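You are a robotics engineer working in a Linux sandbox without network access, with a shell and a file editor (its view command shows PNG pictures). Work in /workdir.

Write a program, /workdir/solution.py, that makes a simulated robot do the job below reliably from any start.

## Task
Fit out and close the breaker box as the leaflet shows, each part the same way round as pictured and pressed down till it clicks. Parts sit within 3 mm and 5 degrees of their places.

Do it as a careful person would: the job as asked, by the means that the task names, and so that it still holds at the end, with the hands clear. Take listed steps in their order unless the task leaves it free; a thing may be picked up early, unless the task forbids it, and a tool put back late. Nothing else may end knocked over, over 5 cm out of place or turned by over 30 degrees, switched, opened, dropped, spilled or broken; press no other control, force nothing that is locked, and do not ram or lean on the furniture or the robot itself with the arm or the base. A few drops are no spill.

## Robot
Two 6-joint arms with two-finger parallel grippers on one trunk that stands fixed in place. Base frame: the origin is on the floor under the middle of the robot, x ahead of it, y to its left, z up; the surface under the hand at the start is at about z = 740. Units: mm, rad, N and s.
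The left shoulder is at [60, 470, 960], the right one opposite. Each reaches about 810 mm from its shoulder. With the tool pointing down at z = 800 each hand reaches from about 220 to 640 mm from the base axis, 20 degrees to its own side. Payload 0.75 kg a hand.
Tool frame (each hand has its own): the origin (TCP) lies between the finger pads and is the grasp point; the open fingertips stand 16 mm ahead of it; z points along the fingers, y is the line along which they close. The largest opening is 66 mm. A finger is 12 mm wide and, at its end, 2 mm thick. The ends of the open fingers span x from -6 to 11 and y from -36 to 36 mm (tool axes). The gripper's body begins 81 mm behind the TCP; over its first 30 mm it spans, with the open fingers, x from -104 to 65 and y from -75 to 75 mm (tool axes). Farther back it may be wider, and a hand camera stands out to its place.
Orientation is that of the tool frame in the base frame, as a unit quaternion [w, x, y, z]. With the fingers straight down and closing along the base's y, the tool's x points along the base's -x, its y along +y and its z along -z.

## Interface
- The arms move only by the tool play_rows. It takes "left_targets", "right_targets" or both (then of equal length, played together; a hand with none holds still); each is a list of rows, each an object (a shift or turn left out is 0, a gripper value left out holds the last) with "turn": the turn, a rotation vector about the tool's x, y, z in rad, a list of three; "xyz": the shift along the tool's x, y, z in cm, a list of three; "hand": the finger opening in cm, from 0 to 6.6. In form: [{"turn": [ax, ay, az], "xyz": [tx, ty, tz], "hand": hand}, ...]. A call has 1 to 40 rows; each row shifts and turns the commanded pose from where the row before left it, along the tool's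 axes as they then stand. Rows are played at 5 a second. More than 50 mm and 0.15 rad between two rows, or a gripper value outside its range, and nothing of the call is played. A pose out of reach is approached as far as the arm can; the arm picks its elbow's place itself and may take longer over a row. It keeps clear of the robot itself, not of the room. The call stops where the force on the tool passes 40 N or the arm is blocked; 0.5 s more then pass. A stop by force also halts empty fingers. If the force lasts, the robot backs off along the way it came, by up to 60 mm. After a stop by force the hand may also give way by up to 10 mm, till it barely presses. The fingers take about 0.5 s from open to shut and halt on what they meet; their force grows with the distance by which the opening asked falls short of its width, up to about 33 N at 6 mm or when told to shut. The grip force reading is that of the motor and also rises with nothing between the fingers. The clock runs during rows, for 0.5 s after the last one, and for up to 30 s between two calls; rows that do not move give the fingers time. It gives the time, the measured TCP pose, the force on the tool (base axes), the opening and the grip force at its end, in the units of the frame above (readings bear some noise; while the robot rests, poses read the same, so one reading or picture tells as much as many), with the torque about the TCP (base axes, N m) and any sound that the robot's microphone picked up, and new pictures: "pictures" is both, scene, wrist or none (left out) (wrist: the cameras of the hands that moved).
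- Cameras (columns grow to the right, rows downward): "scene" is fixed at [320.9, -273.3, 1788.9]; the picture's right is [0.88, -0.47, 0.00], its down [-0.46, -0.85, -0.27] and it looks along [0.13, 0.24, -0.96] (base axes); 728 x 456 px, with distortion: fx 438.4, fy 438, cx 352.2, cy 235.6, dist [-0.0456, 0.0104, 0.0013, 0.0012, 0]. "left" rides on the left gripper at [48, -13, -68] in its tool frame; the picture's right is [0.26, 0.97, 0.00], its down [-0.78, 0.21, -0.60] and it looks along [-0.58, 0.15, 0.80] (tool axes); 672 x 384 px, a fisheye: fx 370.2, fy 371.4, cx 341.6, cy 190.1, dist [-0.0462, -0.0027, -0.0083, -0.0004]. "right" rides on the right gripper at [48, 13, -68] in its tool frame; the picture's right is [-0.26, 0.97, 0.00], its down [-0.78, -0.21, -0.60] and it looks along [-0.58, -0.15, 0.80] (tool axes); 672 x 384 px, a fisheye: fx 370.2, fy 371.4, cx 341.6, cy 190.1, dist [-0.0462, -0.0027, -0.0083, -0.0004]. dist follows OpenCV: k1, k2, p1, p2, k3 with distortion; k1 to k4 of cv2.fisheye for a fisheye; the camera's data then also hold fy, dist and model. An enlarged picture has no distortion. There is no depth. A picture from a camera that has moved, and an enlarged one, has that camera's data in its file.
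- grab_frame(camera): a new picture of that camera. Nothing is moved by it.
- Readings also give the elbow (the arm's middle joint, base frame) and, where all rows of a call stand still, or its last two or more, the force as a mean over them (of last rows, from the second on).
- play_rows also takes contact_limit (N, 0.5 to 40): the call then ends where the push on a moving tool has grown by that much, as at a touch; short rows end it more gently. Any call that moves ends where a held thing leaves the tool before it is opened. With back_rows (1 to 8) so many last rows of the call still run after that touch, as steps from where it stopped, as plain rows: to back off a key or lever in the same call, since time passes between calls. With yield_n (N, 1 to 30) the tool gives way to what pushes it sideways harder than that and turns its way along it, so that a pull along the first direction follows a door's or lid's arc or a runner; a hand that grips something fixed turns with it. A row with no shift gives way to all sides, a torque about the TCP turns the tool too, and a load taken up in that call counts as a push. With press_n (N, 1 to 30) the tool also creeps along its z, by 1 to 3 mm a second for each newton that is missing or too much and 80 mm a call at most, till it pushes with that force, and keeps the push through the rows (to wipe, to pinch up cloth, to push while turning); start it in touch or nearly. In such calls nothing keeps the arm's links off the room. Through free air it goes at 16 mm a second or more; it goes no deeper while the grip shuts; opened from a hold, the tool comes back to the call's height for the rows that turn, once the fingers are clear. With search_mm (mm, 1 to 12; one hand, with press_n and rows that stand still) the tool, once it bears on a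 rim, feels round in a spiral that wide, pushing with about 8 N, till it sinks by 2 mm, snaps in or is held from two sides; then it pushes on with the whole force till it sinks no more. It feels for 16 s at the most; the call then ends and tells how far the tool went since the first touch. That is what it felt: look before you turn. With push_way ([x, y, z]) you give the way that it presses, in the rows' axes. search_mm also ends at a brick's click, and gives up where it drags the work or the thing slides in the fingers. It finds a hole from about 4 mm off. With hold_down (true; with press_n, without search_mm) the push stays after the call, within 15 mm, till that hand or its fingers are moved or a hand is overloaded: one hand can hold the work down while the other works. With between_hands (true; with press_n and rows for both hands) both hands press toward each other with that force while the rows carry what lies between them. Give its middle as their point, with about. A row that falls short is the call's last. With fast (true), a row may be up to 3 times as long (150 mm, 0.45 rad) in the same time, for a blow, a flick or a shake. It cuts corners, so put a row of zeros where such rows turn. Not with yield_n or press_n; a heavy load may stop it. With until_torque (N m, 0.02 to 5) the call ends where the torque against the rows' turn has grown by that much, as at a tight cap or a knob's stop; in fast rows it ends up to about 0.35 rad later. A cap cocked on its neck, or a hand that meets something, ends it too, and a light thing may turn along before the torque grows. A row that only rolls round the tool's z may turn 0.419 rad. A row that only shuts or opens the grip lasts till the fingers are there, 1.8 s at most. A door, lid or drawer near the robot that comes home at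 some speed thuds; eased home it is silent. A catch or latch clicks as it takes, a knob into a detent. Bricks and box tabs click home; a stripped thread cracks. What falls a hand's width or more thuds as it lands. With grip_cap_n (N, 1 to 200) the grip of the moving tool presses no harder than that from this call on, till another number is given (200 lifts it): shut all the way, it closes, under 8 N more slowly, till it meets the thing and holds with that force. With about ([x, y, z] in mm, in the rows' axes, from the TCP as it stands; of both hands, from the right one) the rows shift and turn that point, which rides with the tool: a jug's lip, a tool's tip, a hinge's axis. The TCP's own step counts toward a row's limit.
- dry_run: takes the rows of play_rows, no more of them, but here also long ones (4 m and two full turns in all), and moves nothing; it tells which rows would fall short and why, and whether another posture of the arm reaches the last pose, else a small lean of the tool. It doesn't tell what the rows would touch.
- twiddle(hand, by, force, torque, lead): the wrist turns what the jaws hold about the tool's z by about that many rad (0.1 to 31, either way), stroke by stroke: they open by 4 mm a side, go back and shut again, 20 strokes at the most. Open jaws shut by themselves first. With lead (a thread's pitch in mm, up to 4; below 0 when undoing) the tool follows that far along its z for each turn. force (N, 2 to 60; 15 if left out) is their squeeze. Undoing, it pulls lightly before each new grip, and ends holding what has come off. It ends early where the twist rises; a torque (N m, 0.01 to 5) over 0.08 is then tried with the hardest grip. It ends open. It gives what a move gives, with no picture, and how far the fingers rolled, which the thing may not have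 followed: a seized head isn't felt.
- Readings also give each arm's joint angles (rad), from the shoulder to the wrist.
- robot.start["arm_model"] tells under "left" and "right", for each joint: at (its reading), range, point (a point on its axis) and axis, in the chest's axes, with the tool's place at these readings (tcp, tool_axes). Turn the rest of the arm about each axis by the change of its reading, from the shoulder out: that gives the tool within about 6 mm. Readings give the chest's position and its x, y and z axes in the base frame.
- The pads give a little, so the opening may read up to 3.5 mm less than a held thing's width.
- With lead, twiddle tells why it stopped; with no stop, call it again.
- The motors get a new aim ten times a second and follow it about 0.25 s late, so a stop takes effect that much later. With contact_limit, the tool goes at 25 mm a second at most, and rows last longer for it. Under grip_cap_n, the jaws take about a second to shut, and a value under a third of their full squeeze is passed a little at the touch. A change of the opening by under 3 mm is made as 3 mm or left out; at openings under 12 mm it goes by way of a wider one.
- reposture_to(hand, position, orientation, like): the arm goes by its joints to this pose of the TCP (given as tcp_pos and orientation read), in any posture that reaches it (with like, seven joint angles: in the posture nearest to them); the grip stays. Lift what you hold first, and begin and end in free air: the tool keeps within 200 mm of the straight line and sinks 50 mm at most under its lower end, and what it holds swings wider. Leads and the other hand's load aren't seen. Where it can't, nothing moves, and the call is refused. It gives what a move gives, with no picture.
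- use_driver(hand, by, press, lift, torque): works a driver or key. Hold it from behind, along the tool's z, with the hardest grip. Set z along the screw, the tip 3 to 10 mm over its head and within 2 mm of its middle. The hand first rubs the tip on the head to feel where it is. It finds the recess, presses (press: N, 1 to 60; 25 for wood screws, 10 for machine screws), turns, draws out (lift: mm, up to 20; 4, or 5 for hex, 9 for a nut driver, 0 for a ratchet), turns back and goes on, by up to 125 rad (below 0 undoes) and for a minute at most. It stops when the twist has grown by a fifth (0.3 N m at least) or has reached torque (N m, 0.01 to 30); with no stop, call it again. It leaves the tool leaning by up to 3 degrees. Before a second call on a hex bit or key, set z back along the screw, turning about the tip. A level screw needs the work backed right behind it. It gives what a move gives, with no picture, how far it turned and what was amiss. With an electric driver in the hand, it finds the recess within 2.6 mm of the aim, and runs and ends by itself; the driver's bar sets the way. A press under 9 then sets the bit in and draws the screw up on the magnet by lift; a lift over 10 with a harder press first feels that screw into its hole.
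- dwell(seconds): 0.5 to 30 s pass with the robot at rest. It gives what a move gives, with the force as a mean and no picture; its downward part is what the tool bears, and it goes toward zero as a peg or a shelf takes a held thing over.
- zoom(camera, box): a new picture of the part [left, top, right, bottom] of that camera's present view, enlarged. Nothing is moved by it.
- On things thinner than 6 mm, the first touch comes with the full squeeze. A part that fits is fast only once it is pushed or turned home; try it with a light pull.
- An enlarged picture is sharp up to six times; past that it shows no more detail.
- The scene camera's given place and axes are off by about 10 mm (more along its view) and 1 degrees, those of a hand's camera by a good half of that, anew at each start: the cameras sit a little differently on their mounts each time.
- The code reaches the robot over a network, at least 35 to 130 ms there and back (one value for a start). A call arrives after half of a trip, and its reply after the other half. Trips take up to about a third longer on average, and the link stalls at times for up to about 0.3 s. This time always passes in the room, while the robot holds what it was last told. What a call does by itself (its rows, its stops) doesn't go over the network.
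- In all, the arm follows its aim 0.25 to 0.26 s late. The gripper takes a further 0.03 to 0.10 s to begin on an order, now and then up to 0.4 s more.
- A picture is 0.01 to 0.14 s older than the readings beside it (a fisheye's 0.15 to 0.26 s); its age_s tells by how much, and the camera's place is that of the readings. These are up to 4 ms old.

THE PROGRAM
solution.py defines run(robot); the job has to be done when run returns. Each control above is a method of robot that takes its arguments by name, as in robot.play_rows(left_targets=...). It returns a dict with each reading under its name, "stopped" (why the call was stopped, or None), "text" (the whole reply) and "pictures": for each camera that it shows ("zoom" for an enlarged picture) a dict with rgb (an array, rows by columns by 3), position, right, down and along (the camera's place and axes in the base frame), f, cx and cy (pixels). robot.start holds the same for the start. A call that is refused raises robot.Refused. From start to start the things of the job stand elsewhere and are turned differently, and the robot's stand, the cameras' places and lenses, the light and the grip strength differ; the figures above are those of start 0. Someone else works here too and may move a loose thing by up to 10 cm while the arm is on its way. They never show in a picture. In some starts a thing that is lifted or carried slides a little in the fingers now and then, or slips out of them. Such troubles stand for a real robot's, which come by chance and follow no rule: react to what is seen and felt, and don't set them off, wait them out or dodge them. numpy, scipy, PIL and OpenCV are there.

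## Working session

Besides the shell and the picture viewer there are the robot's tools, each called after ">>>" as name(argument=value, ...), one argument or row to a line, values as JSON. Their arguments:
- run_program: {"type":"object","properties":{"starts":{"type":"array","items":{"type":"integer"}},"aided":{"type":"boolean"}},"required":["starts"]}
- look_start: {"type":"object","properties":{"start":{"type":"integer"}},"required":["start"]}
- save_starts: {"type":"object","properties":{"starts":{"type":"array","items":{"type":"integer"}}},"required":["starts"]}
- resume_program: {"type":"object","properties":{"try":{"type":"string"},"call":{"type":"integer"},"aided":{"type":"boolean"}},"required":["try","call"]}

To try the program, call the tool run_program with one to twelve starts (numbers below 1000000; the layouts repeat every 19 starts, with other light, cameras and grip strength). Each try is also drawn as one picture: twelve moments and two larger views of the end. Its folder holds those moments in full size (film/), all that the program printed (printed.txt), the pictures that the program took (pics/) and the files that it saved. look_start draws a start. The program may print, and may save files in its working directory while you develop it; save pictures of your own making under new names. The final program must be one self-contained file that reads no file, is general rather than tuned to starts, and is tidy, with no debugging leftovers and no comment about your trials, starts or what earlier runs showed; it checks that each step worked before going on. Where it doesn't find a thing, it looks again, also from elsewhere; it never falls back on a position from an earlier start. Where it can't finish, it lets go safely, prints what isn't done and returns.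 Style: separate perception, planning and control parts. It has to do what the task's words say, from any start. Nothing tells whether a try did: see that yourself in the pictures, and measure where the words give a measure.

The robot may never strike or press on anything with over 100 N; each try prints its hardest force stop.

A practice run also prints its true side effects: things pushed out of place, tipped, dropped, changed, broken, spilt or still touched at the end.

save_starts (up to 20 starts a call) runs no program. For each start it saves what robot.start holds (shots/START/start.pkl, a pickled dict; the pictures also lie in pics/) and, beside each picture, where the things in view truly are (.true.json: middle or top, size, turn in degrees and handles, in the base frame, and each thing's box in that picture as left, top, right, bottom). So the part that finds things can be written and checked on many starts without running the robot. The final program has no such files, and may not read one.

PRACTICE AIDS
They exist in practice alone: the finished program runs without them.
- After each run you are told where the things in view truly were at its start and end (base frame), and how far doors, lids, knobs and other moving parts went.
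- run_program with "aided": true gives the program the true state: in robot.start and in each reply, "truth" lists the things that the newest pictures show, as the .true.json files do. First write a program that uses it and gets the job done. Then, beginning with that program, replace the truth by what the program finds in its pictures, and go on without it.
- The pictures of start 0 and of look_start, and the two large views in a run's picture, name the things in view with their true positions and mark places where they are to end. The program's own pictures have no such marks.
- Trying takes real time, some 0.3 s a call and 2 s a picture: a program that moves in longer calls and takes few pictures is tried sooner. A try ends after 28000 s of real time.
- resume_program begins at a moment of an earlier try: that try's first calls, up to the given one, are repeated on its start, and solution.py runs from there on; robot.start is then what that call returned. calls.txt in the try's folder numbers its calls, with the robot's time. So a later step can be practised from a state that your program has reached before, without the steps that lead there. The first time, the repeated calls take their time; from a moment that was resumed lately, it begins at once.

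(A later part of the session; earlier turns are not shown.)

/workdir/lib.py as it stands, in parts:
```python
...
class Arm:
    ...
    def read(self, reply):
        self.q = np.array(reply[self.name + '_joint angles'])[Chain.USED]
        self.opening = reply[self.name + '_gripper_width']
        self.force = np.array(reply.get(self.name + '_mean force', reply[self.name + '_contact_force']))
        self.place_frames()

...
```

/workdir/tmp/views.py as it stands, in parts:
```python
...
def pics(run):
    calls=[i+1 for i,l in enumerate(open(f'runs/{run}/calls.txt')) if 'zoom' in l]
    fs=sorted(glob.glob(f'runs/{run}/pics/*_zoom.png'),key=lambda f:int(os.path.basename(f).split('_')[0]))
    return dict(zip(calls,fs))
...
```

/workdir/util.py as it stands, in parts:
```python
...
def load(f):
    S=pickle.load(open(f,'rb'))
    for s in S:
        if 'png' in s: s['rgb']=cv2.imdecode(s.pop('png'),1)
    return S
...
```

>>> run_program(
  starts=[277,278,279,280,281,282,283,284,285,301],
)

```text
start 277: the program ran to its end; ended at 2916 s after 3104 calls; force stops 0; side effects: none; picture: runs/058_start277/film.png
truly, at the start (base frame, mm): neutral bar middle [480.0, -185.0, 763.0], turned -90.0 degrees; earth bar middle [472.0, -238.0, 754.0], turned -177.0 degrees; cable entry middle [401.0, -36.0, 755.0], turned -86.0 degrees; cable entry middle [409.0, -153.0, 755.0], turned 166.0 degrees; red-lever main switch middle [615.0, 365.0, 783.0], turned -90.0 degrees; blue-lever safety switch middle [701.0, 363.0, 766.0], turned -6.0 degrees; orange-lever breaker middle [475.0, 300.0, 783.0], turned -90.0 degrees; black-lever breaker middle [475.0, 400.0, 783.0], turned -90.0 degrees; black-lever breaker middle [475.0, 250.0, 783.0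], turned -90.0 degrees; green-lever breaker middle [475.0, 350.0, 783.0], turned -90.0 degrees; green-lever breaker middle [475.0, 200.0, 783.0], turned -90.0 degrees; comb busbar middle [428.0, 20.0, 763.0], turned -90.0 degrees; front cover middle [610.0, -260.0, 778.0], turned -90.0 degrees; blanking plate middle [418.0, -305.0, 754.0], turned -90.0 degrees; blanking plate middle [440.0, -372.0, 754.0], turned -9.0 degrees; breaker box board middle [540.0, 20.0, 748.0], turned -90.0 degrees
truly, at the end (base frame, mm): neutral bar middle [653.0, 67.0, 766.0], turned -90.0 degrees; earth bar middle [653.0, -29.0, 766.0], turned 90.0 degrees; cable entry middle [518.0, -41.0, 763.0], turned -90.0 degrees; cable entry middle [519.0, 79.0, 763.0], turned 90.0 degrees; red-lever main switch middle [595.0, 100.0, 790.0], turned -90.0 degrees; blue-lever safety switch middle [595.0, 64.0, 790.0], turned -90.0 degrees; orange-lever breaker middle [595.0, 37.0, 789.0], turned -90.0 degrees; black-lever breaker middle [475.0, 435.0, 758.0], turned 90.0 degrees; black-lever breaker middle [595.0, 19.0, 790.0], turned -90.0 degrees; green-lever breaker middle [473.0, 373.0, 770.0], turned -90.0 degrees; green-lever breaker middle [454.0, 178.0, 763.0], turned 90.0 degrees; comb busbar middle [428.0, 20.0, 763.0], turned -90.0 degrees; front cover middle [610.0, -260.0, 778.0], turned -90.0 degrees; blanking plate middle [418.0, -305.0, 754.0], turned -90.0 degrees; blanking plate middle [440.0, -372.0, 754.0], turned -9.0 degrees; brown carton left bottom flap middle [433.0, -875.0, 748.0], turned to 0.0 degrees (shut 90.0, open 0.0)
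truly, parts that move: brown carton left bottom flap turns from 90 (shut) to 0 (open) degrees: 0 at the start, 0 to 0 on the way, 0 at the end
Setback: the left arm was stopped: stopped in row 2 (left hand): the arm was blocked (hand on something outside); the commanded pose is now the measured one
Setback: the black breaker is not where it was
Setback: the black breaker is not where it was
Setback: the black breaker is not where it was
Setback: the black breaker is not where it was
Setback: no black breaker is to be seen
Setback: the black breaker is not where it was
Setback: the black breaker is not where it was
Setback: the black breaker is not where it was
Setback: the black breaker is not where it was
Setback: no black breaker is to be seen
Setback: the black breaker is not where it was
Setback: the black breaker is not where it was
Setback: no black breaker is to be seen
Setback: the black breaker is not where it was
Setback: the black breaker is not where it was
Setback: the black breaker is not where it was
Setback: the black breaker is not where it was
Giving up: too many setbacks.
Not done: fitting the black breaker, fitting the green breaker, fitting the green breaker, fitting the busbar, fitting the cover, fitting the blanking plate, fitting the blanking plate

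start 278: the program ran to its end; ended at 2128 s after 1348 calls; force stops 1, the hardest at 40 N; side effects: none; picture: runs/058_start278/film.png
truly, at the start (base frame, mm): neutral bar middle [480.0, -235.0, 763.0], turned -90.0 degrees; earth bar middle [480.0, -330.0, 763.0], turned -90.0 degrees; cable entry middle [475.0, -77.0, 755.0], turned -164.0 degrees; cable entry middle [366.0, -152.0, 747.0], turned 88.0 degrees; red-lever main switch middle [698.0, 287.0, 766.0], turned 0.0 degrees; blue-lever safety switch middle [701.0, 198.0, 766.0], turned 0.0 degrees; orange-lever breaker middle [475.0, 250.0, 783.0], turned -90.0 degrees; black-lever breaker middle [475.0, 350.0, 783.0], turned -90.0 degrees; black-lever breaker middle [475.0, 200.0, 783.0], turned -90.0 degrees; green-lever breaker middle [475.0, 300.0, 783.0], turned -90.0 degrees; green-lever breaker middle [475.0, 150.0, 783.0], turned -90.0 degrees; comb busbar middle [429.0, -30.0, 763.0], turned -90.0 degrees; front cover middle [610.0, -310.0, 778.0], turned -90.0 degrees; blanking plate middle [418.0, -355.0, 754.0], turned -90.0 degrees; blanking plate middle [395.0, -453.0, 751.0], turned -6.0 degrees; breaker box board middle [540.0, -30.0, 748.0], turned -90.0 degrees
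truly, at the end (base frame, mm): neutral bar middle [654.0, 19.0, 766.0], turned -89.0 degrees; earth bar middle [654.0, -77.0, 766.0], turned -90.0 degrees; cable entry middle [520.0, -89.0, 763.0], turned 90.0 degrees; cable entry middle [520.0, 31.0, 763.0], turned 90.0 degrees; red-lever main switch middle [596.0, 52.0, 790.0], turned -90.0 degrees; blue-lever safety switch middle [596.0, 16.0, 790.0], turned -90.0 degrees; orange-lever breaker middle [596.0, -11.0, 790.0], turned -91.0 degrees; black-lever breaker middle [596.0, -47.0, 790.0], turned -91.0 degrees; black-lever breaker middle [596.0, -29.0, 790.0], turned -90.0 degrees; green-lever breaker middle [596.0, -65.0, 790.0], turned -91.0 degrees; green-lever breaker middle [596.0, -83.0, 790.0], turned -91.0 degrees; comb busbar middle [561.0, -38.0, 799.0], turned -90.0 degrees; front cover middle [596.0, -29.0, 802.0], turned -90.0 degrees; blanking plate middle [596.0, -101.0, 820.0], turned 90.0 degrees; blanking plate middle [596.0, -119.0, 820.0], turned -90.0 degrees; brown carton front bottom flap middle [429.0, -960.0, 742.0], turned to 0.0 degrees (shut 90.0, open 0.0)
truly, parts that move: brown carton left bottom flap turns from 90 (shut) to 0 (open) degrees: 0 at the start, 0 to 0 on the way, 0 at the end; brown carton front bottom flap turns from 90 (shut) to 0 (open) degrees: 0 at the start, 0 to 0 on the way, 0 at the end
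Setback: the main switch had to be pushed free
Setback: the right arm was stopped: stopped in row 1 (right hand): the held thing left the tool; the commanded pose is now the measured one
The breaker box is fitted out and closed.

start 279: the program ran to its end; ended at 1555 s after 996 calls; force stops 1, the hardest at 40 N; side effects: none; picture: runs/058_start279/film.png
truly, at the start (base frame, mm): neutral bar middle [430.0, -135.0, 763.0], turned -90.0 degrees; earth bar middle [427.0, -201.0, 754.0], turned -173.0 degrees; cable entry middle [368.0, -115.0, 757.0], turned -90.0 degrees; cable entry middle [310.0, -255.0, 747.0], turned 110.0 degrees; red-lever main switch middle [663.0, 376.0, 764.0], turned 0.0 degrees; blue-lever safety switch middle [676.0, 190.0, 762.0], turned 6.0 degrees; orange-lever breaker middle [425.0, 350.0, 783.0], turned -90.0 degrees; black-lever breaker middle [425.0, 450.0, 783.0], turned -90.0 degrees; black-lever breaker middle [425.0, 300.0, 783.0], turned -90.0 degrees; green-lever breaker middle [425.0, 400.0, 783.0], turned -90.0 degrees; green-lever breaker middle [425.0, 250.0, 783.0], turned -90.0 degrees; comb busbar middle [322.0, -129.0, 747.0], turned -89.0 degrees; front cover middle [560.0, -210.0, 778.0], turned -90.0 degrees; blanking plate middle [368.0, -255.0, 754.0], turned -90.0 degrees; blanking plate middle [368.0, -305.0, 754.0], turned -90.0 degrees; breaker box board middle [490.0, 70.0, 748.0], turned -90.0 degrees
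truly, at the end (base frame, mm): neutral bar middle [603.0, 117.0, 766.0], turned 90.0 degrees; earth bar middle [603.0, 21.0, 766.0], turned 89.0 degrees; cable entry middle [469.0, 130.0, 763.0], turned -91.0 degrees; cable entry middle [468.0, 10.0, 763.0], turned 89.0 degrees; red-lever main switch middle [546.0, 151.0, 790.0], turned -90.0 degrees; blue-lever safety switch middle [545.0, 115.0, 790.0], turned -90.0 degrees; orange-lever breaker middle [545.0, 88.0, 790.0], turned -91.0 degrees; black-lever breaker middle [545.0, 52.0, 790.0], turned -91.0 degrees; black-lever breaker middle [545.0, 70.0, 790.0], turned -90.0 degrees; green-lever breaker middle [545.0, 16.0, 790.0], turned -91.0 degrees; green-lever breaker middle [545.0, 34.0, 790.0], turned -91.0 degrees; comb busbar middle [509.0, 61.0, 799.0], turned -90.0 degrees; front cover middle [545.0, 70.0, 802.0], turned -90.0 degrees; blanking plate middle [545.0, -2.0, 820.0], turned 89.0 degrees; blanking plate middle [544.0, -20.0, 820.0], turned 90.0 degrees; brown carton left bottom flap middle [383.0, -825.0, 748.0], turned to 0.0 degrees (shut 90.0, open 0.0)
truly, parts that move: brown carton left bottom flap turns from 90 (shut) to 0 (open) degrees: 0 at the start, 0 to 0 on the way, 0 at the end
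Setback: the cable entry is not where it was
The breaker box is fitted out and closed.

start 280: the program ran to its end; ended at 1625 s after 1089 calls; force stops 0; side effects: none; picture: runs/058_start280/film.png
truly, at the start (base frame, mm): neutral bar middle [380.0, -235.0, 763.0], turned -90.0 degrees; earth bar middle [329.0, -182.0, 754.0], turned -9.0 degrees; cable entry middle [282.0, -81.0, 755.0], turned -51.0 degrees; cable entry middle [318.0, -280.0, 757.0], turned -90.0 degrees; red-lever main switch middle [578.0, 317.0, 766.0], turned 21.0 degrees; blue-lever safety switch middle [588.0, 162.0, 766.0], turned 7.0 degrees; orange-lever breaker middle [375.0, 250.0, 783.0], turned -90.0 degrees; black-lever breaker middle [375.0, 350.0, 783.0], turned -90.0 degrees; black-lever breaker middle [375.0, 200.0, 783.0], turned -90.0 degrees; green-lever breaker middle [375.0, 300.0, 783.0], turned -90.0 degrees; green-lever breaker middle [375.0, 150.0, 783.0], turned -90.0 degrees; comb busbar middle [329.0, -30.0, 763.0], turned -90.0 degrees; front cover middle [510.0, -310.0, 778.0], turned -90.0 degrees; blanking plate middle [318.0, -355.0, 754.0], turned -90.0 degrees; blanking plate middle [343.0, -425.0, 754.0], turned 134.0 degrees; breaker box board middle [440.0, -30.0, 748.0], turned -90.0 degrees
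truly, at the end (base frame, mm): neutral bar middle [554.0, 19.0, 766.0], turned -89.0 degrees; earth bar middle [554.0, -77.0, 766.0], turned 90.0 degrees; cable entry middle [420.0, -89.0, 763.0], turned 90.0 degrees; cable entry middle [420.0, 31.0, 763.0], turned 90.0 degrees; red-lever main switch middle [496.0, 52.0, 790.0], turned -90.0 degrees; blue-lever safety switch middle [496.0, 16.0, 790.0], turned -90.0 degrees; orange-lever breaker middle [496.0, -11.0, 790.0], turned -90.0 degrees; black-lever breaker middle [496.0, -47.0, 790.0], turned -90.0 degrees; black-lever breaker middle [496.0, -29.0, 790.0], turned -90.0 degrees; green-lever breaker middle [496.0, -83.0, 790.0], turned -91.0 degrees; green-lever breaker middle [496.0, -65.0, 790.0], turned -91.0 degrees; comb busbar middle [461.0, -38.0, 799.0], turned -89.0 degrees; front cover middle [496.0, -29.0, 802.0], turned -90.0 degrees; blanking plate middle [496.0, -101.0, 820.0], turned 90.0 degrees; blanking plate middle [496.0, -119.0, 820.0], turned 90.0 degrees; red tape gun middle [454.0, -731.0, 769.0], turned 10.0 degrees
Setback: the cable entry cannot be turned the right way
The breaker box is fitted out and closed.

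start 281: the program ran to its end; ended at 1424 s after 872 calls; force stops 1, the hardest at 40 N; side effects: none; picture: runs/058_start281/film.png
truly, at the start (base frame, mm): neutral bar middle [430.0, -185.0, 763.0], turned -90.0 degrees; earth bar middle [394.0, -244.0, 754.0], turned 7.0 degrees; cable entry middle [368.0, -165.0, 757.0], turned -90.0 degrees; cable entry middle [319.0, -247.0, 752.0], turned 39.0 degrees; red-lever main switch middle [658.0, 354.0, 764.0], turned 0.0 degrees; blue-lever safety switch middle [565.0, 235.0, 783.0], turned -90.0 degrees; orange-lever breaker middle [425.0, 300.0, 783.0], turned -90.0 degrees; black-lever breaker middle [425.0, 400.0, 783.0], turned -90.0 degrees; black-lever breaker middle [425.0, 250.0, 783.0], turned -90.0 degrees; green-lever breaker middle [425.0, 350.0, 783.0], turned -90.0 degrees; green-lever breaker middle [425.0, 200.0, 783.0], turned -90.0 degrees; comb busbar middle [378.0, 20.0, 763.0], turned -90.0 degrees; front cover middle [560.0, -260.0, 778.0], turned -90.0 degrees; blanking plate middle [368.0, -305.0, 754.0], turned -90.0 degrees; blanking plate middle [319.0, -402.0, 746.0], turned 8.0 degrees; breaker box board middle [490.0, 20.0, 748.0], turned -90.0 degrees
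truly, at the end (base frame, mm): neutral bar middle [604.0, 67.0, 766.0], turned -90.0 degrees; earth bar middle [604.0, -29.0, 766.0], turned 91.0 degrees; cable entry middle [470.0, 79.0, 763.0], turned -90.0 degrees; cable entry middle [470.0, -41.0, 763.0], turned -90.0 degrees; red-lever main switch middle [546.0, 100.0, 790.0], turned -90.0 degrees; blue-lever safety switch middle [546.0, 64.0, 790.0], turned -90.0 degrees; orange-lever breaker middle [546.0, 37.0, 790.0], turned -90.0 degrees; black-lever breaker middle [546.0, 1.0, 790.0], turned -90.0 degrees; black-lever breaker middle [546.0, 19.0, 790.0], turned -89.0 degrees; green-lever breaker middle [546.0, -35.0, 790.0], turned -90.0 degrees; green-lever breaker middle [546.0, -17.0, 790.0], turned -90.0 degrees; comb busbar middle [511.0, 10.0, 799.0], turned -90.0 degrees; front cover middle [546.0, 19.0, 802.0], turned -90.0 degrees; blanking plate middle [546.0, -71.0, 820.0], turned 90.0 degrees; blanking plate middle [546.0, -53.0, 820.0], turned -90.0 degrees; blue work t-shirt middle [523.0, 613.0, 788.0], its own corners (two of the hem, then the upper outer ends) [[514.0, 707.0, 747.0], [542.0, 603.0, 746.0], [393.0, 693.0, 756.0], [582.0, 682.0, 745.0]], the middle of its top edge [490.0, 502.0, 748.0], 12% lying open
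truly, parts that move: brown carton left bottom flap turns from 90 (shut) to 0 (open) degrees: 0 at the start, 0 to 0 on the way, 0 at the end
The breaker box is fitted out and closed.

start 282: the program ran to its end; ended at 1736 s after 1172 calls; force stops 0; side effects: none; picture: runs/058_start282/film.png
truly, at the start (base frame, mm): neutral bar middle [530.0, -135.0, 763.0], turned -90.0 degrees; earth bar middle [530.0, -230.0, 763.0], turned -90.0 degrees; cable entry middle [438.0, -98.0, 755.0], turned -36.0 degrees; cable entry middle [468.0, -180.0, 757.0], turned -90.0 degrees; red-lever main switch middle [738.0, 381.0, 766.0], turned -4.0 degrees; blue-lever safety switch middle [738.0, 293.0, 766.0], turned 12.0 degrees; orange-lever breaker middle [525.0, 350.0, 783.0], turned -90.0 degrees; black-lever breaker middle [525.0, 450.0, 783.0], turned -90.0 degrees; black-lever breaker middle [525.0, 300.0, 783.0], turned -90.0 degrees; green-lever breaker middle [525.0, 400.0, 783.0], turned -90.0 degrees; green-lever breaker middle [525.0, 250.0, 783.0], turned -90.0 degrees; comb busbar middle [478.0, 70.0, 763.0], turned -90.0 degrees; front cover middle [660.0, -210.0, 778.0], turned -90.0 degrees; blanking plate middle [468.0, -255.0, 754.0], turned -90.0 degrees; blanking plate middle [488.0, -343.0, 753.0], turned -65.0 degrees; breaker box board middle [590.0, 70.0, 748.0], turned -90.0 degrees
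truly, at the end (base frame, mm): earth bar middle [705.0, 21.0, 766.0], turned 91.0 degrees; cable entry middle [570.0, 9.0, 763.0], turned 90.0 degrees; cable entry middle [570.0, 129.0, 763.0], turned -90.0 degrees; red-lever main switch middle [647.0, 150.0, 790.0], turned -90.0 degrees; blue-lever safety switch middle [647.0, 114.0, 789.0], turned -90.0 degrees; orange-lever breaker middle [647.0, 87.0, 790.0], turned -90.0 degrees; black-lever breaker middle [647.0, 51.0, 790.0], turned -90.0 degrees; black-lever breaker middle [647.0, 69.0, 790.0], turned -90.0 degrees; green-lever breaker middle [647.0, 15.0, 790.0], turned -90.0 degrees; green-lever breaker middle [646.0, 33.0, 789.0], turned -90.0 degrees; comb busbar middle [611.0, 60.0, 799.0], turned -90.0 degrees; front cover middle [647.0, 69.0, 802.0], turned -90.0 degrees; blanking plate middle [647.0, -21.0, 820.0], turned -90.0 degrees; blanking plate middle [647.0, -3.0, 820.0], turned 91.0 degrees; brown carton left bottom flap middle [483.0, -825.0, 748.0], turned to 0.0 degrees (shut 90.0, open 0.0); brown carton front bottom flap middle [479.0, -860.0, 742.0], turned to 0.0 degrees (shut 90.0, open 0.0)
truly, parts that move: brown carton left bottom flap turns from 90 (shut) to 0 (open) degrees: 0 at the start, 0 to 0 on the way, 0 at the end; brown carton front bottom flap turns from 90 (shut) to 0 (open) degrees: 0 at the start, 0 to 0 on the way, 0 at the end
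The breaker box is fitted out and closed.

start 283: the program ran to its end; ended at 1596 s after 1113 calls; force stops 0; side effects: none; picture: runs/058_start283/film.png
truly, at the start (base frame, mm): neutral bar middle [369.0, -163.0, 750.0], turned -83.0 degrees; earth bar middle [480.0, -230.0, 763.0], turned -90.0 degrees; cable entry middle [365.0, -98.0, 751.0], turned -164.0 degrees; cable entry middle [418.0, -180.0, 757.0], turned -90.0 degrees; red-lever main switch middle [669.0, 374.0, 766.0], turned 50.0 degrees; blue-lever safety switch middle [722.0, 274.0, 763.0], turned 0.0 degrees; orange-lever breaker middle [475.0, 350.0, 783.0], turned -90.0 degrees; black-lever breaker middle [475.0, 450.0, 783.0], turned -90.0 degrees; black-lever breaker middle [475.0, 300.0, 783.0], turned -90.0 degrees; green-lever breaker middle [475.0, 400.0, 783.0], turned -90.0 degrees; green-lever breaker middle [475.0, 250.0, 783.0], turned -90.0 degrees; comb busbar middle [428.0, 70.0, 763.0], turned -90.0 degrees; front cover middle [610.0, -210.0, 778.0], turned -90.0 degrees; blanking plate middle [418.0, -255.0, 754.0], turned -90.0 degrees; blanking plate middle [424.0, -349.0, 750.0], turned 85.0 degrees; breaker box board middle [540.0, 70.0, 748.0], turned -90.0 degrees
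truly, at the end (base frame, mm): neutral bar middle [655.0, 117.0, 766.0], turned -90.0 degrees; earth bar middle [655.0, 21.0, 766.0], turned -90.0 degrees; cable entry middle [520.0, 9.0, 763.0], turned 90.0 degrees; cable entry middle [520.0, 129.0, 763.0], turned -89.0 degrees; red-lever main switch middle [597.0, 150.0, 790.0], turned -90.0 degrees; blue-lever safety switch middle [597.0, 114.0, 790.0], turned -90.0 degrees; orange-lever breaker middle [597.0, 87.0, 790.0], turned -90.0 degrees; black-lever breaker middle [597.0, 51.0, 790.0], turned -90.0 degrees; black-lever breaker middle [597.0, 69.0, 790.0], turned -90.0 degrees; green-lever breaker middle [597.0, 15.0, 790.0], turned -90.0 degrees; green-lever breaker middle [597.0, 33.0, 790.0], turned -90.0 degrees; comb busbar middle [561.0, 60.0, 799.0], turned -90.0 degrees; front cover middle [597.0, 69.0, 802.0], turned -90.0 degrees; blanking plate middle [597.0, -3.0, 820.0], turned 90.0 degrees; blanking plate middle [597.0, -21.0, 820.0], turned -90.0 degrees; brown carton left bottom flap middle [433.0, -825.0, 748.0], turned to 0.0 degrees (shut 90.0, open 0.0)
truly, parts that move: brown carton left bottom flap turns from 90 (shut) to 0 (open) degrees: 0 at the start, 0 to 0 on the way, 0 at the end
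Setback: the left arm was stopped: stopped in row 5 (left hand): the held thing left the tool; the commanded pose is now the measured one
Setback: the left arm was stopped: stopped in row 5 (left hand): the held thing left the tool; the commanded pose is now the measured one
Setback: the right arm was stopped: stopped in row 27 (right hand): the held thing left the tool; the commanded pose is now the measured one
The breaker box is fitted out and closed.

start 284: the program ran to its end; ended at 1858 s after 1175 calls; force stops 1, the hardest at 40 N; side effects: none; picture: runs/058_start284/film.png
truly, at the start (base frame, mm): neutral bar middle [430.0, -185.0, 763.0], turned -90.0 degrees; earth bar middle [430.0, -280.0, 763.0], turned -90.0 degrees; cable entry middle [379.0, -141.0, 755.0], turned 128.0 degrees; cable entry middle [316.0, -141.0, 752.0], turned -36.0 degrees; red-lever main switch middle [588.0, 307.0, 766.0], turned -94.0 degrees; blue-lever safety switch middle [565.0, 235.0, 783.0], turned -90.0 degrees; orange-lever breaker middle [425.0, 300.0, 783.0], turned -90.0 degrees; black-lever breaker middle [425.0, 400.0, 783.0], turned -90.0 degrees; black-lever breaker middle [425.0, 250.0, 783.0], turned -90.0 degrees; green-lever breaker middle [425.0, 350.0, 783.0], turned -90.0 degrees; green-lever breaker middle [425.0, 200.0, 783.0], turned -90.0 degrees; comb busbar middle [378.0, 20.0, 763.0], turned -90.0 degrees; front cover middle [560.0, -260.0, 778.0], turned -90.0 degrees; blanking plate middle [368.0, -305.0, 754.0], turned -90.0 degrees; blanking plate middle [396.0, -392.0, 754.0], turned 20.0 degrees; breaker box board middle [490.0, 20.0, 748.0], turned -90.0 degrees
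truly, at the end (base frame, mm): neutral bar middle [604.0, 67.0, 766.0], turned -90.0 degrees; earth bar middle [604.0, -29.0, 766.0], turned -91.0 degrees; cable entry middle [470.0, -41.0, 763.0], turned -90.0 degrees; cable entry middle [470.0, 79.0, 763.0], turned 90.0 degrees; red-lever main switch middle [546.0, 100.0, 790.0], turned -90.0 degrees; blue-lever safety switch middle [546.0, 64.0, 790.0], turned -90.0 degrees; orange-lever breaker middle [546.0, 37.0, 790.0], turned -90.0 degrees; black-lever breaker middle [546.0, 1.0, 790.0], turned -90.0 degrees; black-lever breaker middle [546.0, 19.0, 790.0], turned -90.0 degrees; green-lever breaker middle [546.0, -17.0, 790.0], turned -91.0 degrees; green-lever breaker middle [546.0, -35.0, 790.0], turned -91.0 degrees; comb busbar middle [511.0, 10.0, 799.0], turned -90.0 degrees; front cover middle [546.0, 19.0, 802.0], turned -90.0 degrees; blanking plate middle [546.0, -53.0, 820.0], turned 90.0 degrees; blanking plate middle [546.0, -71.0, 820.0], turned -91.0 degrees; brown carton left bottom flap middle [383.0, -875.0, 748.0], turned to 0.0 degrees (shut 90.0, open 0.0)
truly, parts that move: brown carton left bottom flap turns from 90 (shut) to 0 (open) degrees: 0 at the start, 0 to 0 on the way, 0 at the end
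The breaker box is fitted out and closed.

start 285: the program ran to its end; ended at 1460 s after 967 calls; force stops 0; side effects: none; picture: runs/058_start285/film.png
truly, at the start (base frame, mm): neutral bar middle [430.0, -235.0, 763.0], turned -90.0 degrees; earth bar middle [430.0, -330.0, 763.0], turned -90.0 degrees; cable entry middle [353.0, -189.0, 755.0], turned -87.0 degrees; cable entry middle [368.0, -280.0, 757.0], turned -90.0 degrees; red-lever main switch middle [662.0, 293.0, 764.0], turned 0.0 degrees; blue-lever safety switch middle [642.0, 190.0, 766.0], turned 5.0 degrees; orange-lever breaker middle [425.0, 250.0, 783.0], turned -90.0 degrees; black-lever breaker middle [425.0, 350.0, 783.0], turned -90.0 degrees; black-lever breaker middle [425.0, 200.0, 783.0], turned -90.0 degrees; green-lever breaker middle [425.0, 300.0, 783.0], turned -90.0 degrees; green-lever breaker middle [425.0, 150.0, 783.0], turned -90.0 degrees; comb busbar middle [389.0, -89.0, 755.0], turned 6.0 degrees; front cover middle [560.0, -310.0, 778.0], turned -90.0 degrees; blanking plate middle [434.0, -187.0, 754.0], turned 91.0 degrees; blanking plate middle [368.0, -405.0, 754.0], turned -90.0 degrees; breaker box board middle [490.0, -30.0, 748.0], turned -90.0 degrees
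truly, at the end (base frame, mm): neutral bar middle [604.0, 19.0, 766.0], turned -91.0 degrees; earth bar middle [604.0, -77.0, 766.0], turned 90.0 degrees; cable entry middle [470.0, -89.0, 763.0], turned 90.0 degrees; cable entry middle [470.0, 31.0, 763.0], turned -90.0 degrees; red-lever main switch middle [546.0, 52.0, 790.0], turned -90.0 degrees; blue-lever safety switch middle [546.0, 16.0, 790.0], turned -90.0 degrees; orange-lever breaker middle [546.0, -11.0, 789.0], turned -90.0 degrees; black-lever breaker middle [546.0, -47.0, 790.0], turned -90.0 degrees; black-lever breaker middle [546.0, -29.0, 790.0], turned -90.0 degrees; green-lever breaker middle [546.0, -83.0, 790.0], turned -91.0 degrees; green-lever breaker middle [546.0, -65.0, 790.0], turned -91.0 degrees; comb busbar middle [511.0, -38.0, 799.0], turned -90.0 degrees; front cover middle [546.0, -29.0, 802.0], turned -90.0 degrees; blanking plate middle [546.0, -119.0, 820.0], turned 90.0 degrees; blanking plate middle [546.0, -101.0, 820.0], turned 90.0 degrees; brown carton left bottom flap middle [383.0, -925.0, 748.0], turned to 0.0 degrees (shut 90.0, open 0.0)
truly, parts that move: brown carton left bottom flap turns from 90 (shut) to 0 (open) degrees: 0 at the start, 0 to 0 on the way, 0 at the end
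The breaker box is fitted out and closed.

start 301: the program ran to its end; ended at 1845 s after 1267 calls; force stops 0; side effects: none; picture: runs/058_start301/film.png
truly, at the start (base frame, mm): neutral bar middle [530.0, -135.0, 763.0], turned -90.0 degrees; earth bar middle [530.0, -230.0, 763.0], turned -90.0 degrees; cable entry middle [438.0, -98.0, 755.0], turned -36.0 degrees; cable entry middle [468.0, -180.0, 757.0], turned -90.0 degrees; red-lever main switch middle [738.0, 381.0, 766.0], turned -4.0 degrees; blue-lever safety switch middle [738.0, 293.0, 766.0], turned 12.0 degrees; orange-lever breaker middle [525.0, 350.0, 783.0], turned -90.0 degrees; black-lever breaker middle [525.0, 450.0, 783.0], turned -90.0 degrees; black-lever breaker middle [525.0, 300.0, 783.0], turned -90.0 degrees; green-lever breaker middle [525.0, 400.0, 783.0], turned -90.0 degrees; green-lever breaker middle [525.0, 250.0, 783.0], turned -90.0 degrees; comb busbar middle [478.0, 70.0, 763.0], turned -90.0 degrees; front cover middle [660.0, -210.0, 778.0], turned -90.0 degrees; blanking plate middle [468.0, -255.0, 754.0], turned -90.0 degrees; blanking plate middle [488.0, -343.0, 753.0], turned -65.0 degrees; breaker box board middle [590.0, 70.0, 748.0], turned -90.0 degrees
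truly, at the end (base frame, mm): neutral bar middle [705.0, 117.0, 766.0], turned -89.0 degrees; earth bar middle [705.0, 21.0, 766.0], turned 90.0 degrees; cable entry middle [570.0, 9.0, 763.0], turned -90.0 degrees; cable entry middle [570.0, 129.0, 763.0], turned -90.0 degrees; red-lever main switch middle [647.0, 150.0, 790.0], turned -89.0 degrees; blue-lever safety switch middle [647.0, 114.0, 790.0], turned -90.0 degrees; orange-lever breaker middle [646.0, 87.0, 789.0], turned -90.0 degrees; black-lever breaker middle [647.0, 51.0, 790.0], turned -90.0 degrees; black-lever breaker middle [647.0, 69.0, 790.0], turned -90.0 degrees; green-lever breaker middle [647.0, 15.0, 789.0], turned -90.0 degrees; green-lever breaker middle [647.0, 32.0, 789.0], turned -90.0 degrees; comb busbar middle [611.0, 60.0, 799.0], turned -90.0 degrees; front cover middle [647.0, 69.0, 802.0], turned -90.0 degrees; blanking plate middle [647.0, -21.0, 820.0], turned -89.0 degrees; blanking plate middle [647.0, -3.0, 820.0], turned 90.0 degrees; brown carton left bottom flap middle [483.0, -825.0, 748.0], turned to 0.0 degrees (shut 90.0, open 0.0)
truly, parts that move: brown carton left bottom flap turns from 90 (shut) to 0 (open) degrees: 0 at the start, 0 to 0 on the way, 0 at the end
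Setback: the right arm was stopped: stopped in row 29 (right hand): the held thing left the tool; the commanded pose is now the measured one
The breaker box is fitted out and closed.
```

```bash
cd /workdir; cmp solution.py bak/final056.py && echo same
ls runs/058_start277 runs/058_start277/film; ls runs/058_start277/pics | wc -l; cat tmp/pattern.py; cat pic.sh; cat mont.py
```

```text
same
runs/058_start277:
calls.txt
film
film.png
pics
printed.txt
solution.py

runs/058_start277/film:
00_0s.png
01_77s.png
02_142s.png
03_293s.png
04_460s.png
05_703s.png
06_962s.png
07_1183s.png
08_1463s.png
09_1997s.png
10_2458s.png
11_2916s.png
4158
import sys
L=[l.split() for l in open(f'runs/{sys.argv[1]}/calls.txt')]
a,b=int(sys.argv[2]),int(sys.argv[3])
t=0; out=''
for l in L:
    n,tt,name=int(l[0]),float(l[1]),l[3]
    if a<=n<=b:
        if name=='zoom': out+=f' Z\n{n}({tt:.0f}s):'
        elif name=='reposture_to': out+=' R'
        else: out+=f' {tt-t:.1f}'
    t=tt
print('\n'.join(x for x in out.split('\n') if len(x)>18))
#!/bin/sh
# pic.sh run call -> file name of the picture of that call
k=$(grep -n zoom runs/$1/calls.txt | awk -F: -v c=$2 '$1==c{print NR}'); echo runs/$1/pics/$(ls runs/$1/pics | grep '_zoom.png' | sort -n | sed -n ${k}p)
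import sys
from PIL import Image
def mont(files,out,cols=2,scale=1.0):
    ims=[Image.open(f).convert('RGB') for f in files]
    w=max(i.width for i in ims);h=max(i.height for i in ims)
    rows=(len(ims)+cols-1)//cols
    M=Image.new('RGB',(w*cols,h*rows))
    for k,i in enumerate(ims): M.paste(i,(w*(k%cols),h*(k//cols)))
    if scale!=1: M=M.resize((int(M.width*scale),int(M.height*scale)),Image.LANCZOS)
    M.save(out)
if __name__=='__main__':
    mont(sys.argv[4:],sys.argv[1],int(sys.argv[2]),float(sys.argv[3]))
```

View /workdir/runs/058_start277/film.png

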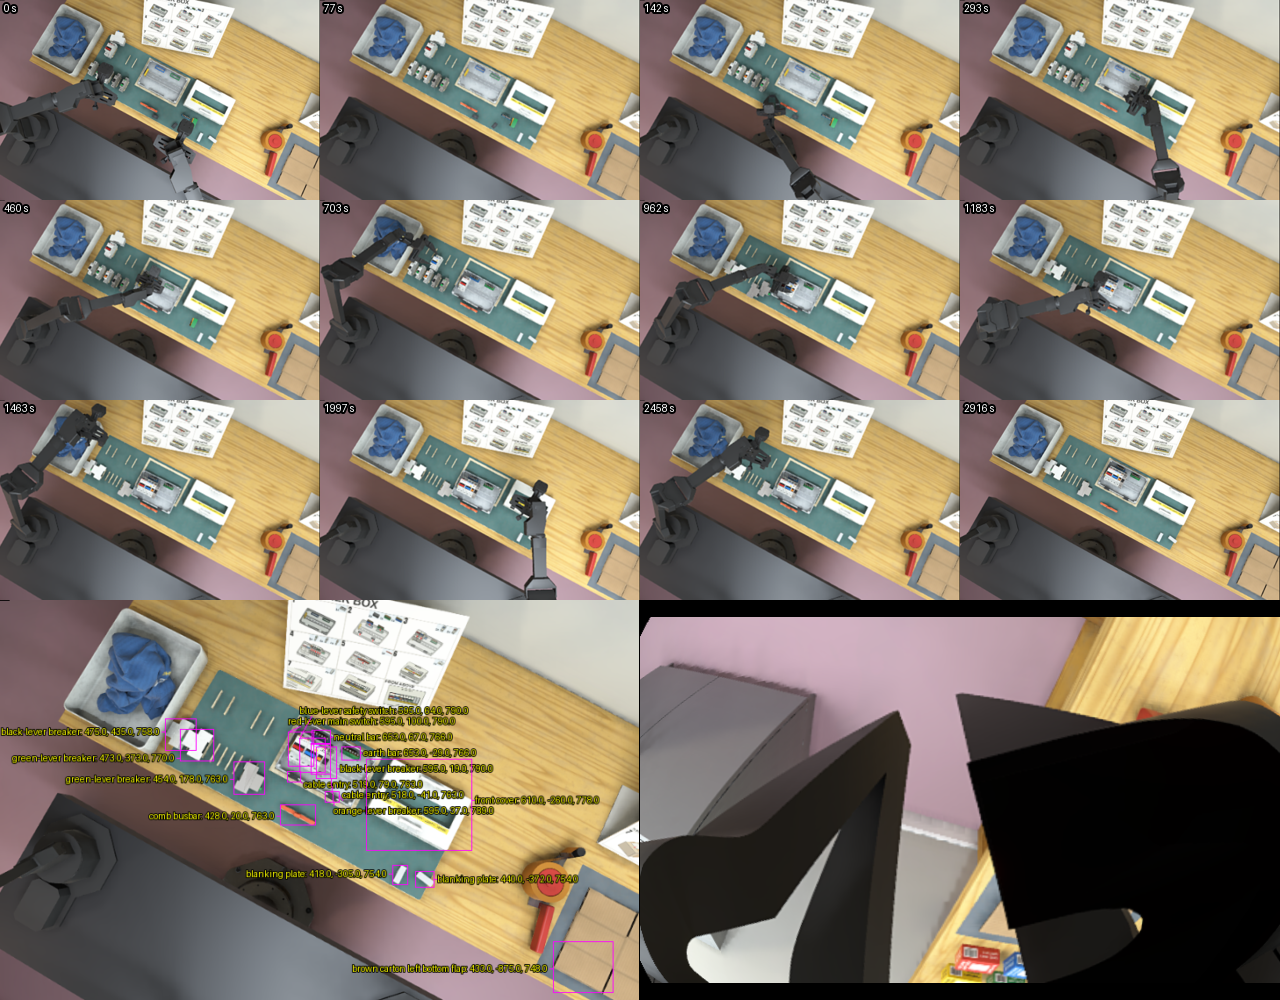

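```bash
cd /workdir && python3 - <<'E'
exec(open('tmp/views.py').read())
run='058_start277'
P=pics(run)
L=[l.split() for l in open(f'runs/{run}/calls.txt')]
prev=0
for n,f in P.items():
    t=float(L[n-1][1])
    if 660<t<900:
        j=json.load(open(f[:-3]+'json'))
        print(n,t,os.path.basename(f)[:4],np.round(j['position']),np.round(j['along'],2),[round(float(L[k][1])-float(L[k-1][1]),1) for k in range(prev,n-1)])
    prev=n
E
```

```text
420 668.7 463_ [526. 348. 880.] [ 0.45 -0.57 -0.68] [1.1, 0.8, 0.8, 0.8, 0.7, 0.8, 0.8, 1.5, 1.0, 1.6, 6.2, 0.8, 0.8]
428 676.9 471_ [528. 346. 878.] [ 0.42 -0.58 -0.7 ] [1.0, 1.6, 0.7, 0.8, 1.6, 1.7, 0.8]
433 684.8 476_ [506. 292. 861.] [ 0.71  0.1  -0.7 ] [5.5, 0.8, 0.8, 0.7]
446 702.6 490_ [557. 393. 855.] [ 0.11 -0.99 -0.04] [1.1, 0.7, 0.8, 0.7, 0.8, 0.7, 1.6, 1.0, 2.2, 6.6, 0.8, 0.7]
453 709.9 497_ [555. 391. 852.] [ 0.12 -0.99 -0.04] [1.8, 0.8, 0.7, 1.6, 1.5, 0.8]
457 716.8 501_ [525. 155. 905.] [ 0.1  -0.99 -0.04] [5.3, 0.8, 0.8]
461 720.9 505_ [527. 158. 843.] [ 0.11 -0.99 -0.04] [2.6, 0.7, 0.8]
472 731.2 516_ [ 379.  -43. 1812.] [ 0.07  0.04 -1.  ] [1.2, 0.8, 0.7, 1.0, 0.9, 1.0, 1.0, 1.1, 1.6, 1.0]
473 731.4 517_ [ 379.  -43. 1812.] [ 0.07  0.04 -1.  ] []
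478 741.9 523_ [448. 292. 917.] [ 0.41  0.1  -0.91] [2.4, 6.5, 0.8, 0.7]
486 751.2 531_ [448. 292. 898.] [ 0.41  0.09 -0.91] [2.8, 0.8, 0.7, 0.8, 1.6, 1.8, 0.7]
490 760.6 535_ [432. 126. 878.] [-0.14  0.43 -0.89] [7.9, 0.7, 0.8]
503 778.5 548_ [328. 147. 836.] [0.98 0.14 0.11] [1.1, 0.8, 0.7, 0.8, 0.8, 0.7, 1.6, 1.0, 2.2, 6.6, 0.7, 0.8]
512 787.6 558_ [328. 151. 833.] [0.98 0.13 0.13] [1.0, 1.5, 0.8, 0.9, 0.7, 1.6, 1.8, 0.7]
517 802.1 563_ [526. 132. 886.] [ 0.1  -0.99  0.13] [8.9, 4.0, 0.8, 0.7]
521 806.0 567_ [528. 135. 829.] [ 0.1  -0.99  0.11] [2.3, 0.8, 0.7]
527 811.9 573_ [ 379.  -43. 1812.] [ 0.07  0.04 -1.  ] [1.0, 0.8, 0.8, 0.7, 2.6]
529 813.1 575_ [524. 135. 820.] [ 0.09 -0.99  0.11] [1.1]
536 823.5 583_ [409. 199. 918.] [ 0.23 -0.33  0.91] [2.4, 2.6, 0.9, 0.8, 2.9, 0.8]
544 834.6 591_ [624. 355. 810.] [ 0.62 -0.77  0.15] [6.5, 0.8, 0.7, 0.8, 0.8, 0.7, 0.8]
559 853.9 606_ [ 379.  -43. 1812.] [ 0.07  0.04 -1.  ] [1.0, 0.8, 0.8, 0.7, 0.8, 0.7, 0.8, 0.8, 0.9, 0.8, 1.6, 1.0, 7.7, 0.8]
560 853.9 607_ [ 379.  -43. 1812.] [ 0.07  0.04 -1.  ] []
561 854.0 608_ [ 379.  -43. 1812.] [ 0.07  0.04 -1.  ] []
562 854.1 609_ [ 379.  -43. 1812.] [ 0.07  0.04 -1.  ] []
563 854.1 610_ [ 379.  -43. 1812.] [ 0.07  0.04 -1.  ] []
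564 854.2 611_ [ 379.  -43. 1812.] [ 0.07  0.04 -1.  ] []
565 854.2 612_ [ 379.  -43. 1812.] [ 0.07  0.04 -1.  ] []
566 854.3 613_ [ 379.  -43. 1812.] [ 0.07  0.04 -1.  ] []
567 854.6 614_ [ 379.  -43. 1812.] [ 0.07  0.04 -1.  ] []
568 855.1 615_ [ 379.  -43. 1812.] [ 0.07  0.04 -1.  ] []
569 855.3 616_ [ 379.  -43. 1812.] [ 0.07  0.04 -1.  ] []
570 855.8 617_ [ 379.  -43. 1812.] [ 0.07  0.04 -1.  ] []
571 856.5 618_ [ 379.  -43. 1812.] [ 0.07  0.04 -1.  ] []
572 856.7 619_ [ 379.  -43. 1812.] [ 0.07  0.04 -1.  ] []
573 856.9 620_ [ 379.  -43. 1812.] [ 0.07  0.04 -1.  ] []
574 857.3 621_ [ 379.  -43. 1812.] [ 0.07  0.04 -1.  ] []
575 858.1 622_ [ 379.  -43. 1812.] [ 0.07  0.04 -1.  ] []
576 858.3 623_ [ 379.  -43. 1812.] [ 0.07  0.04 -1.  ] []
577 858.5 624_ [ 379.  -43. 1812.] [ 0.07  0.04 -1.  ] []
578 858.7 625_ [ 379.  -43. 1812.] [ 0.07  0.04 -1.  ] []
579 859.0 626_ [ 379.  -43. 1812.] [ 0.07  0.04 -1.  ] []
580 859.2 627_ [ 379.  -43. 1812.] [ 0.07  0.04 -1.  ] []
585 873.1 633_ [456. 125. 870.] [ 0.28 -0.79 -0.55] [8.9, 3.4, 0.8, 0.8]
602 896.8 650_ [444.  93. 894.] [ 0.08 -0.83 -0.55] [2.1, 0.8, 1.4, 1.4, 0.9, 4.4, 1.5, 1.2, 1.2, 1.0, 1.0, 1.5, 0.8, 1.5, 2.2, 0.8]
603 897.0 651_ [ 379.  -43. 1812.] [ 0.07  0.04 -1.  ] []
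```

```bash
cd /workdir/runs/058_start277/pics && python3 /workdir/mont.py /workdir/tmp/m.png 3 0.62 490_zoom.png 523_zoom.png 531_zoom.png 535_zoom.png 548_zoom.png 558_zoom.png 563_zoom.png 573_zoom.png 583_zoom.png 591_zoom.png 606_zoom.png 633_zoom.png; cat 583_zoom.json; python3 -c "
from PIL import Image; print(Image.open('/workdir/tmp/m.png').size)"
```

```text
{"position": [409.1, 198.7, 917.5], "right": [0.846, -0.393, -0.3602], "down": [0.479, 0.8569, 0.1903], "along": [0.234, -0.3336, 0.9133], "f": 302.0, "cx": 328.0, "cy": 449.8, "age_s": 0.179}(1354, 1666)
```

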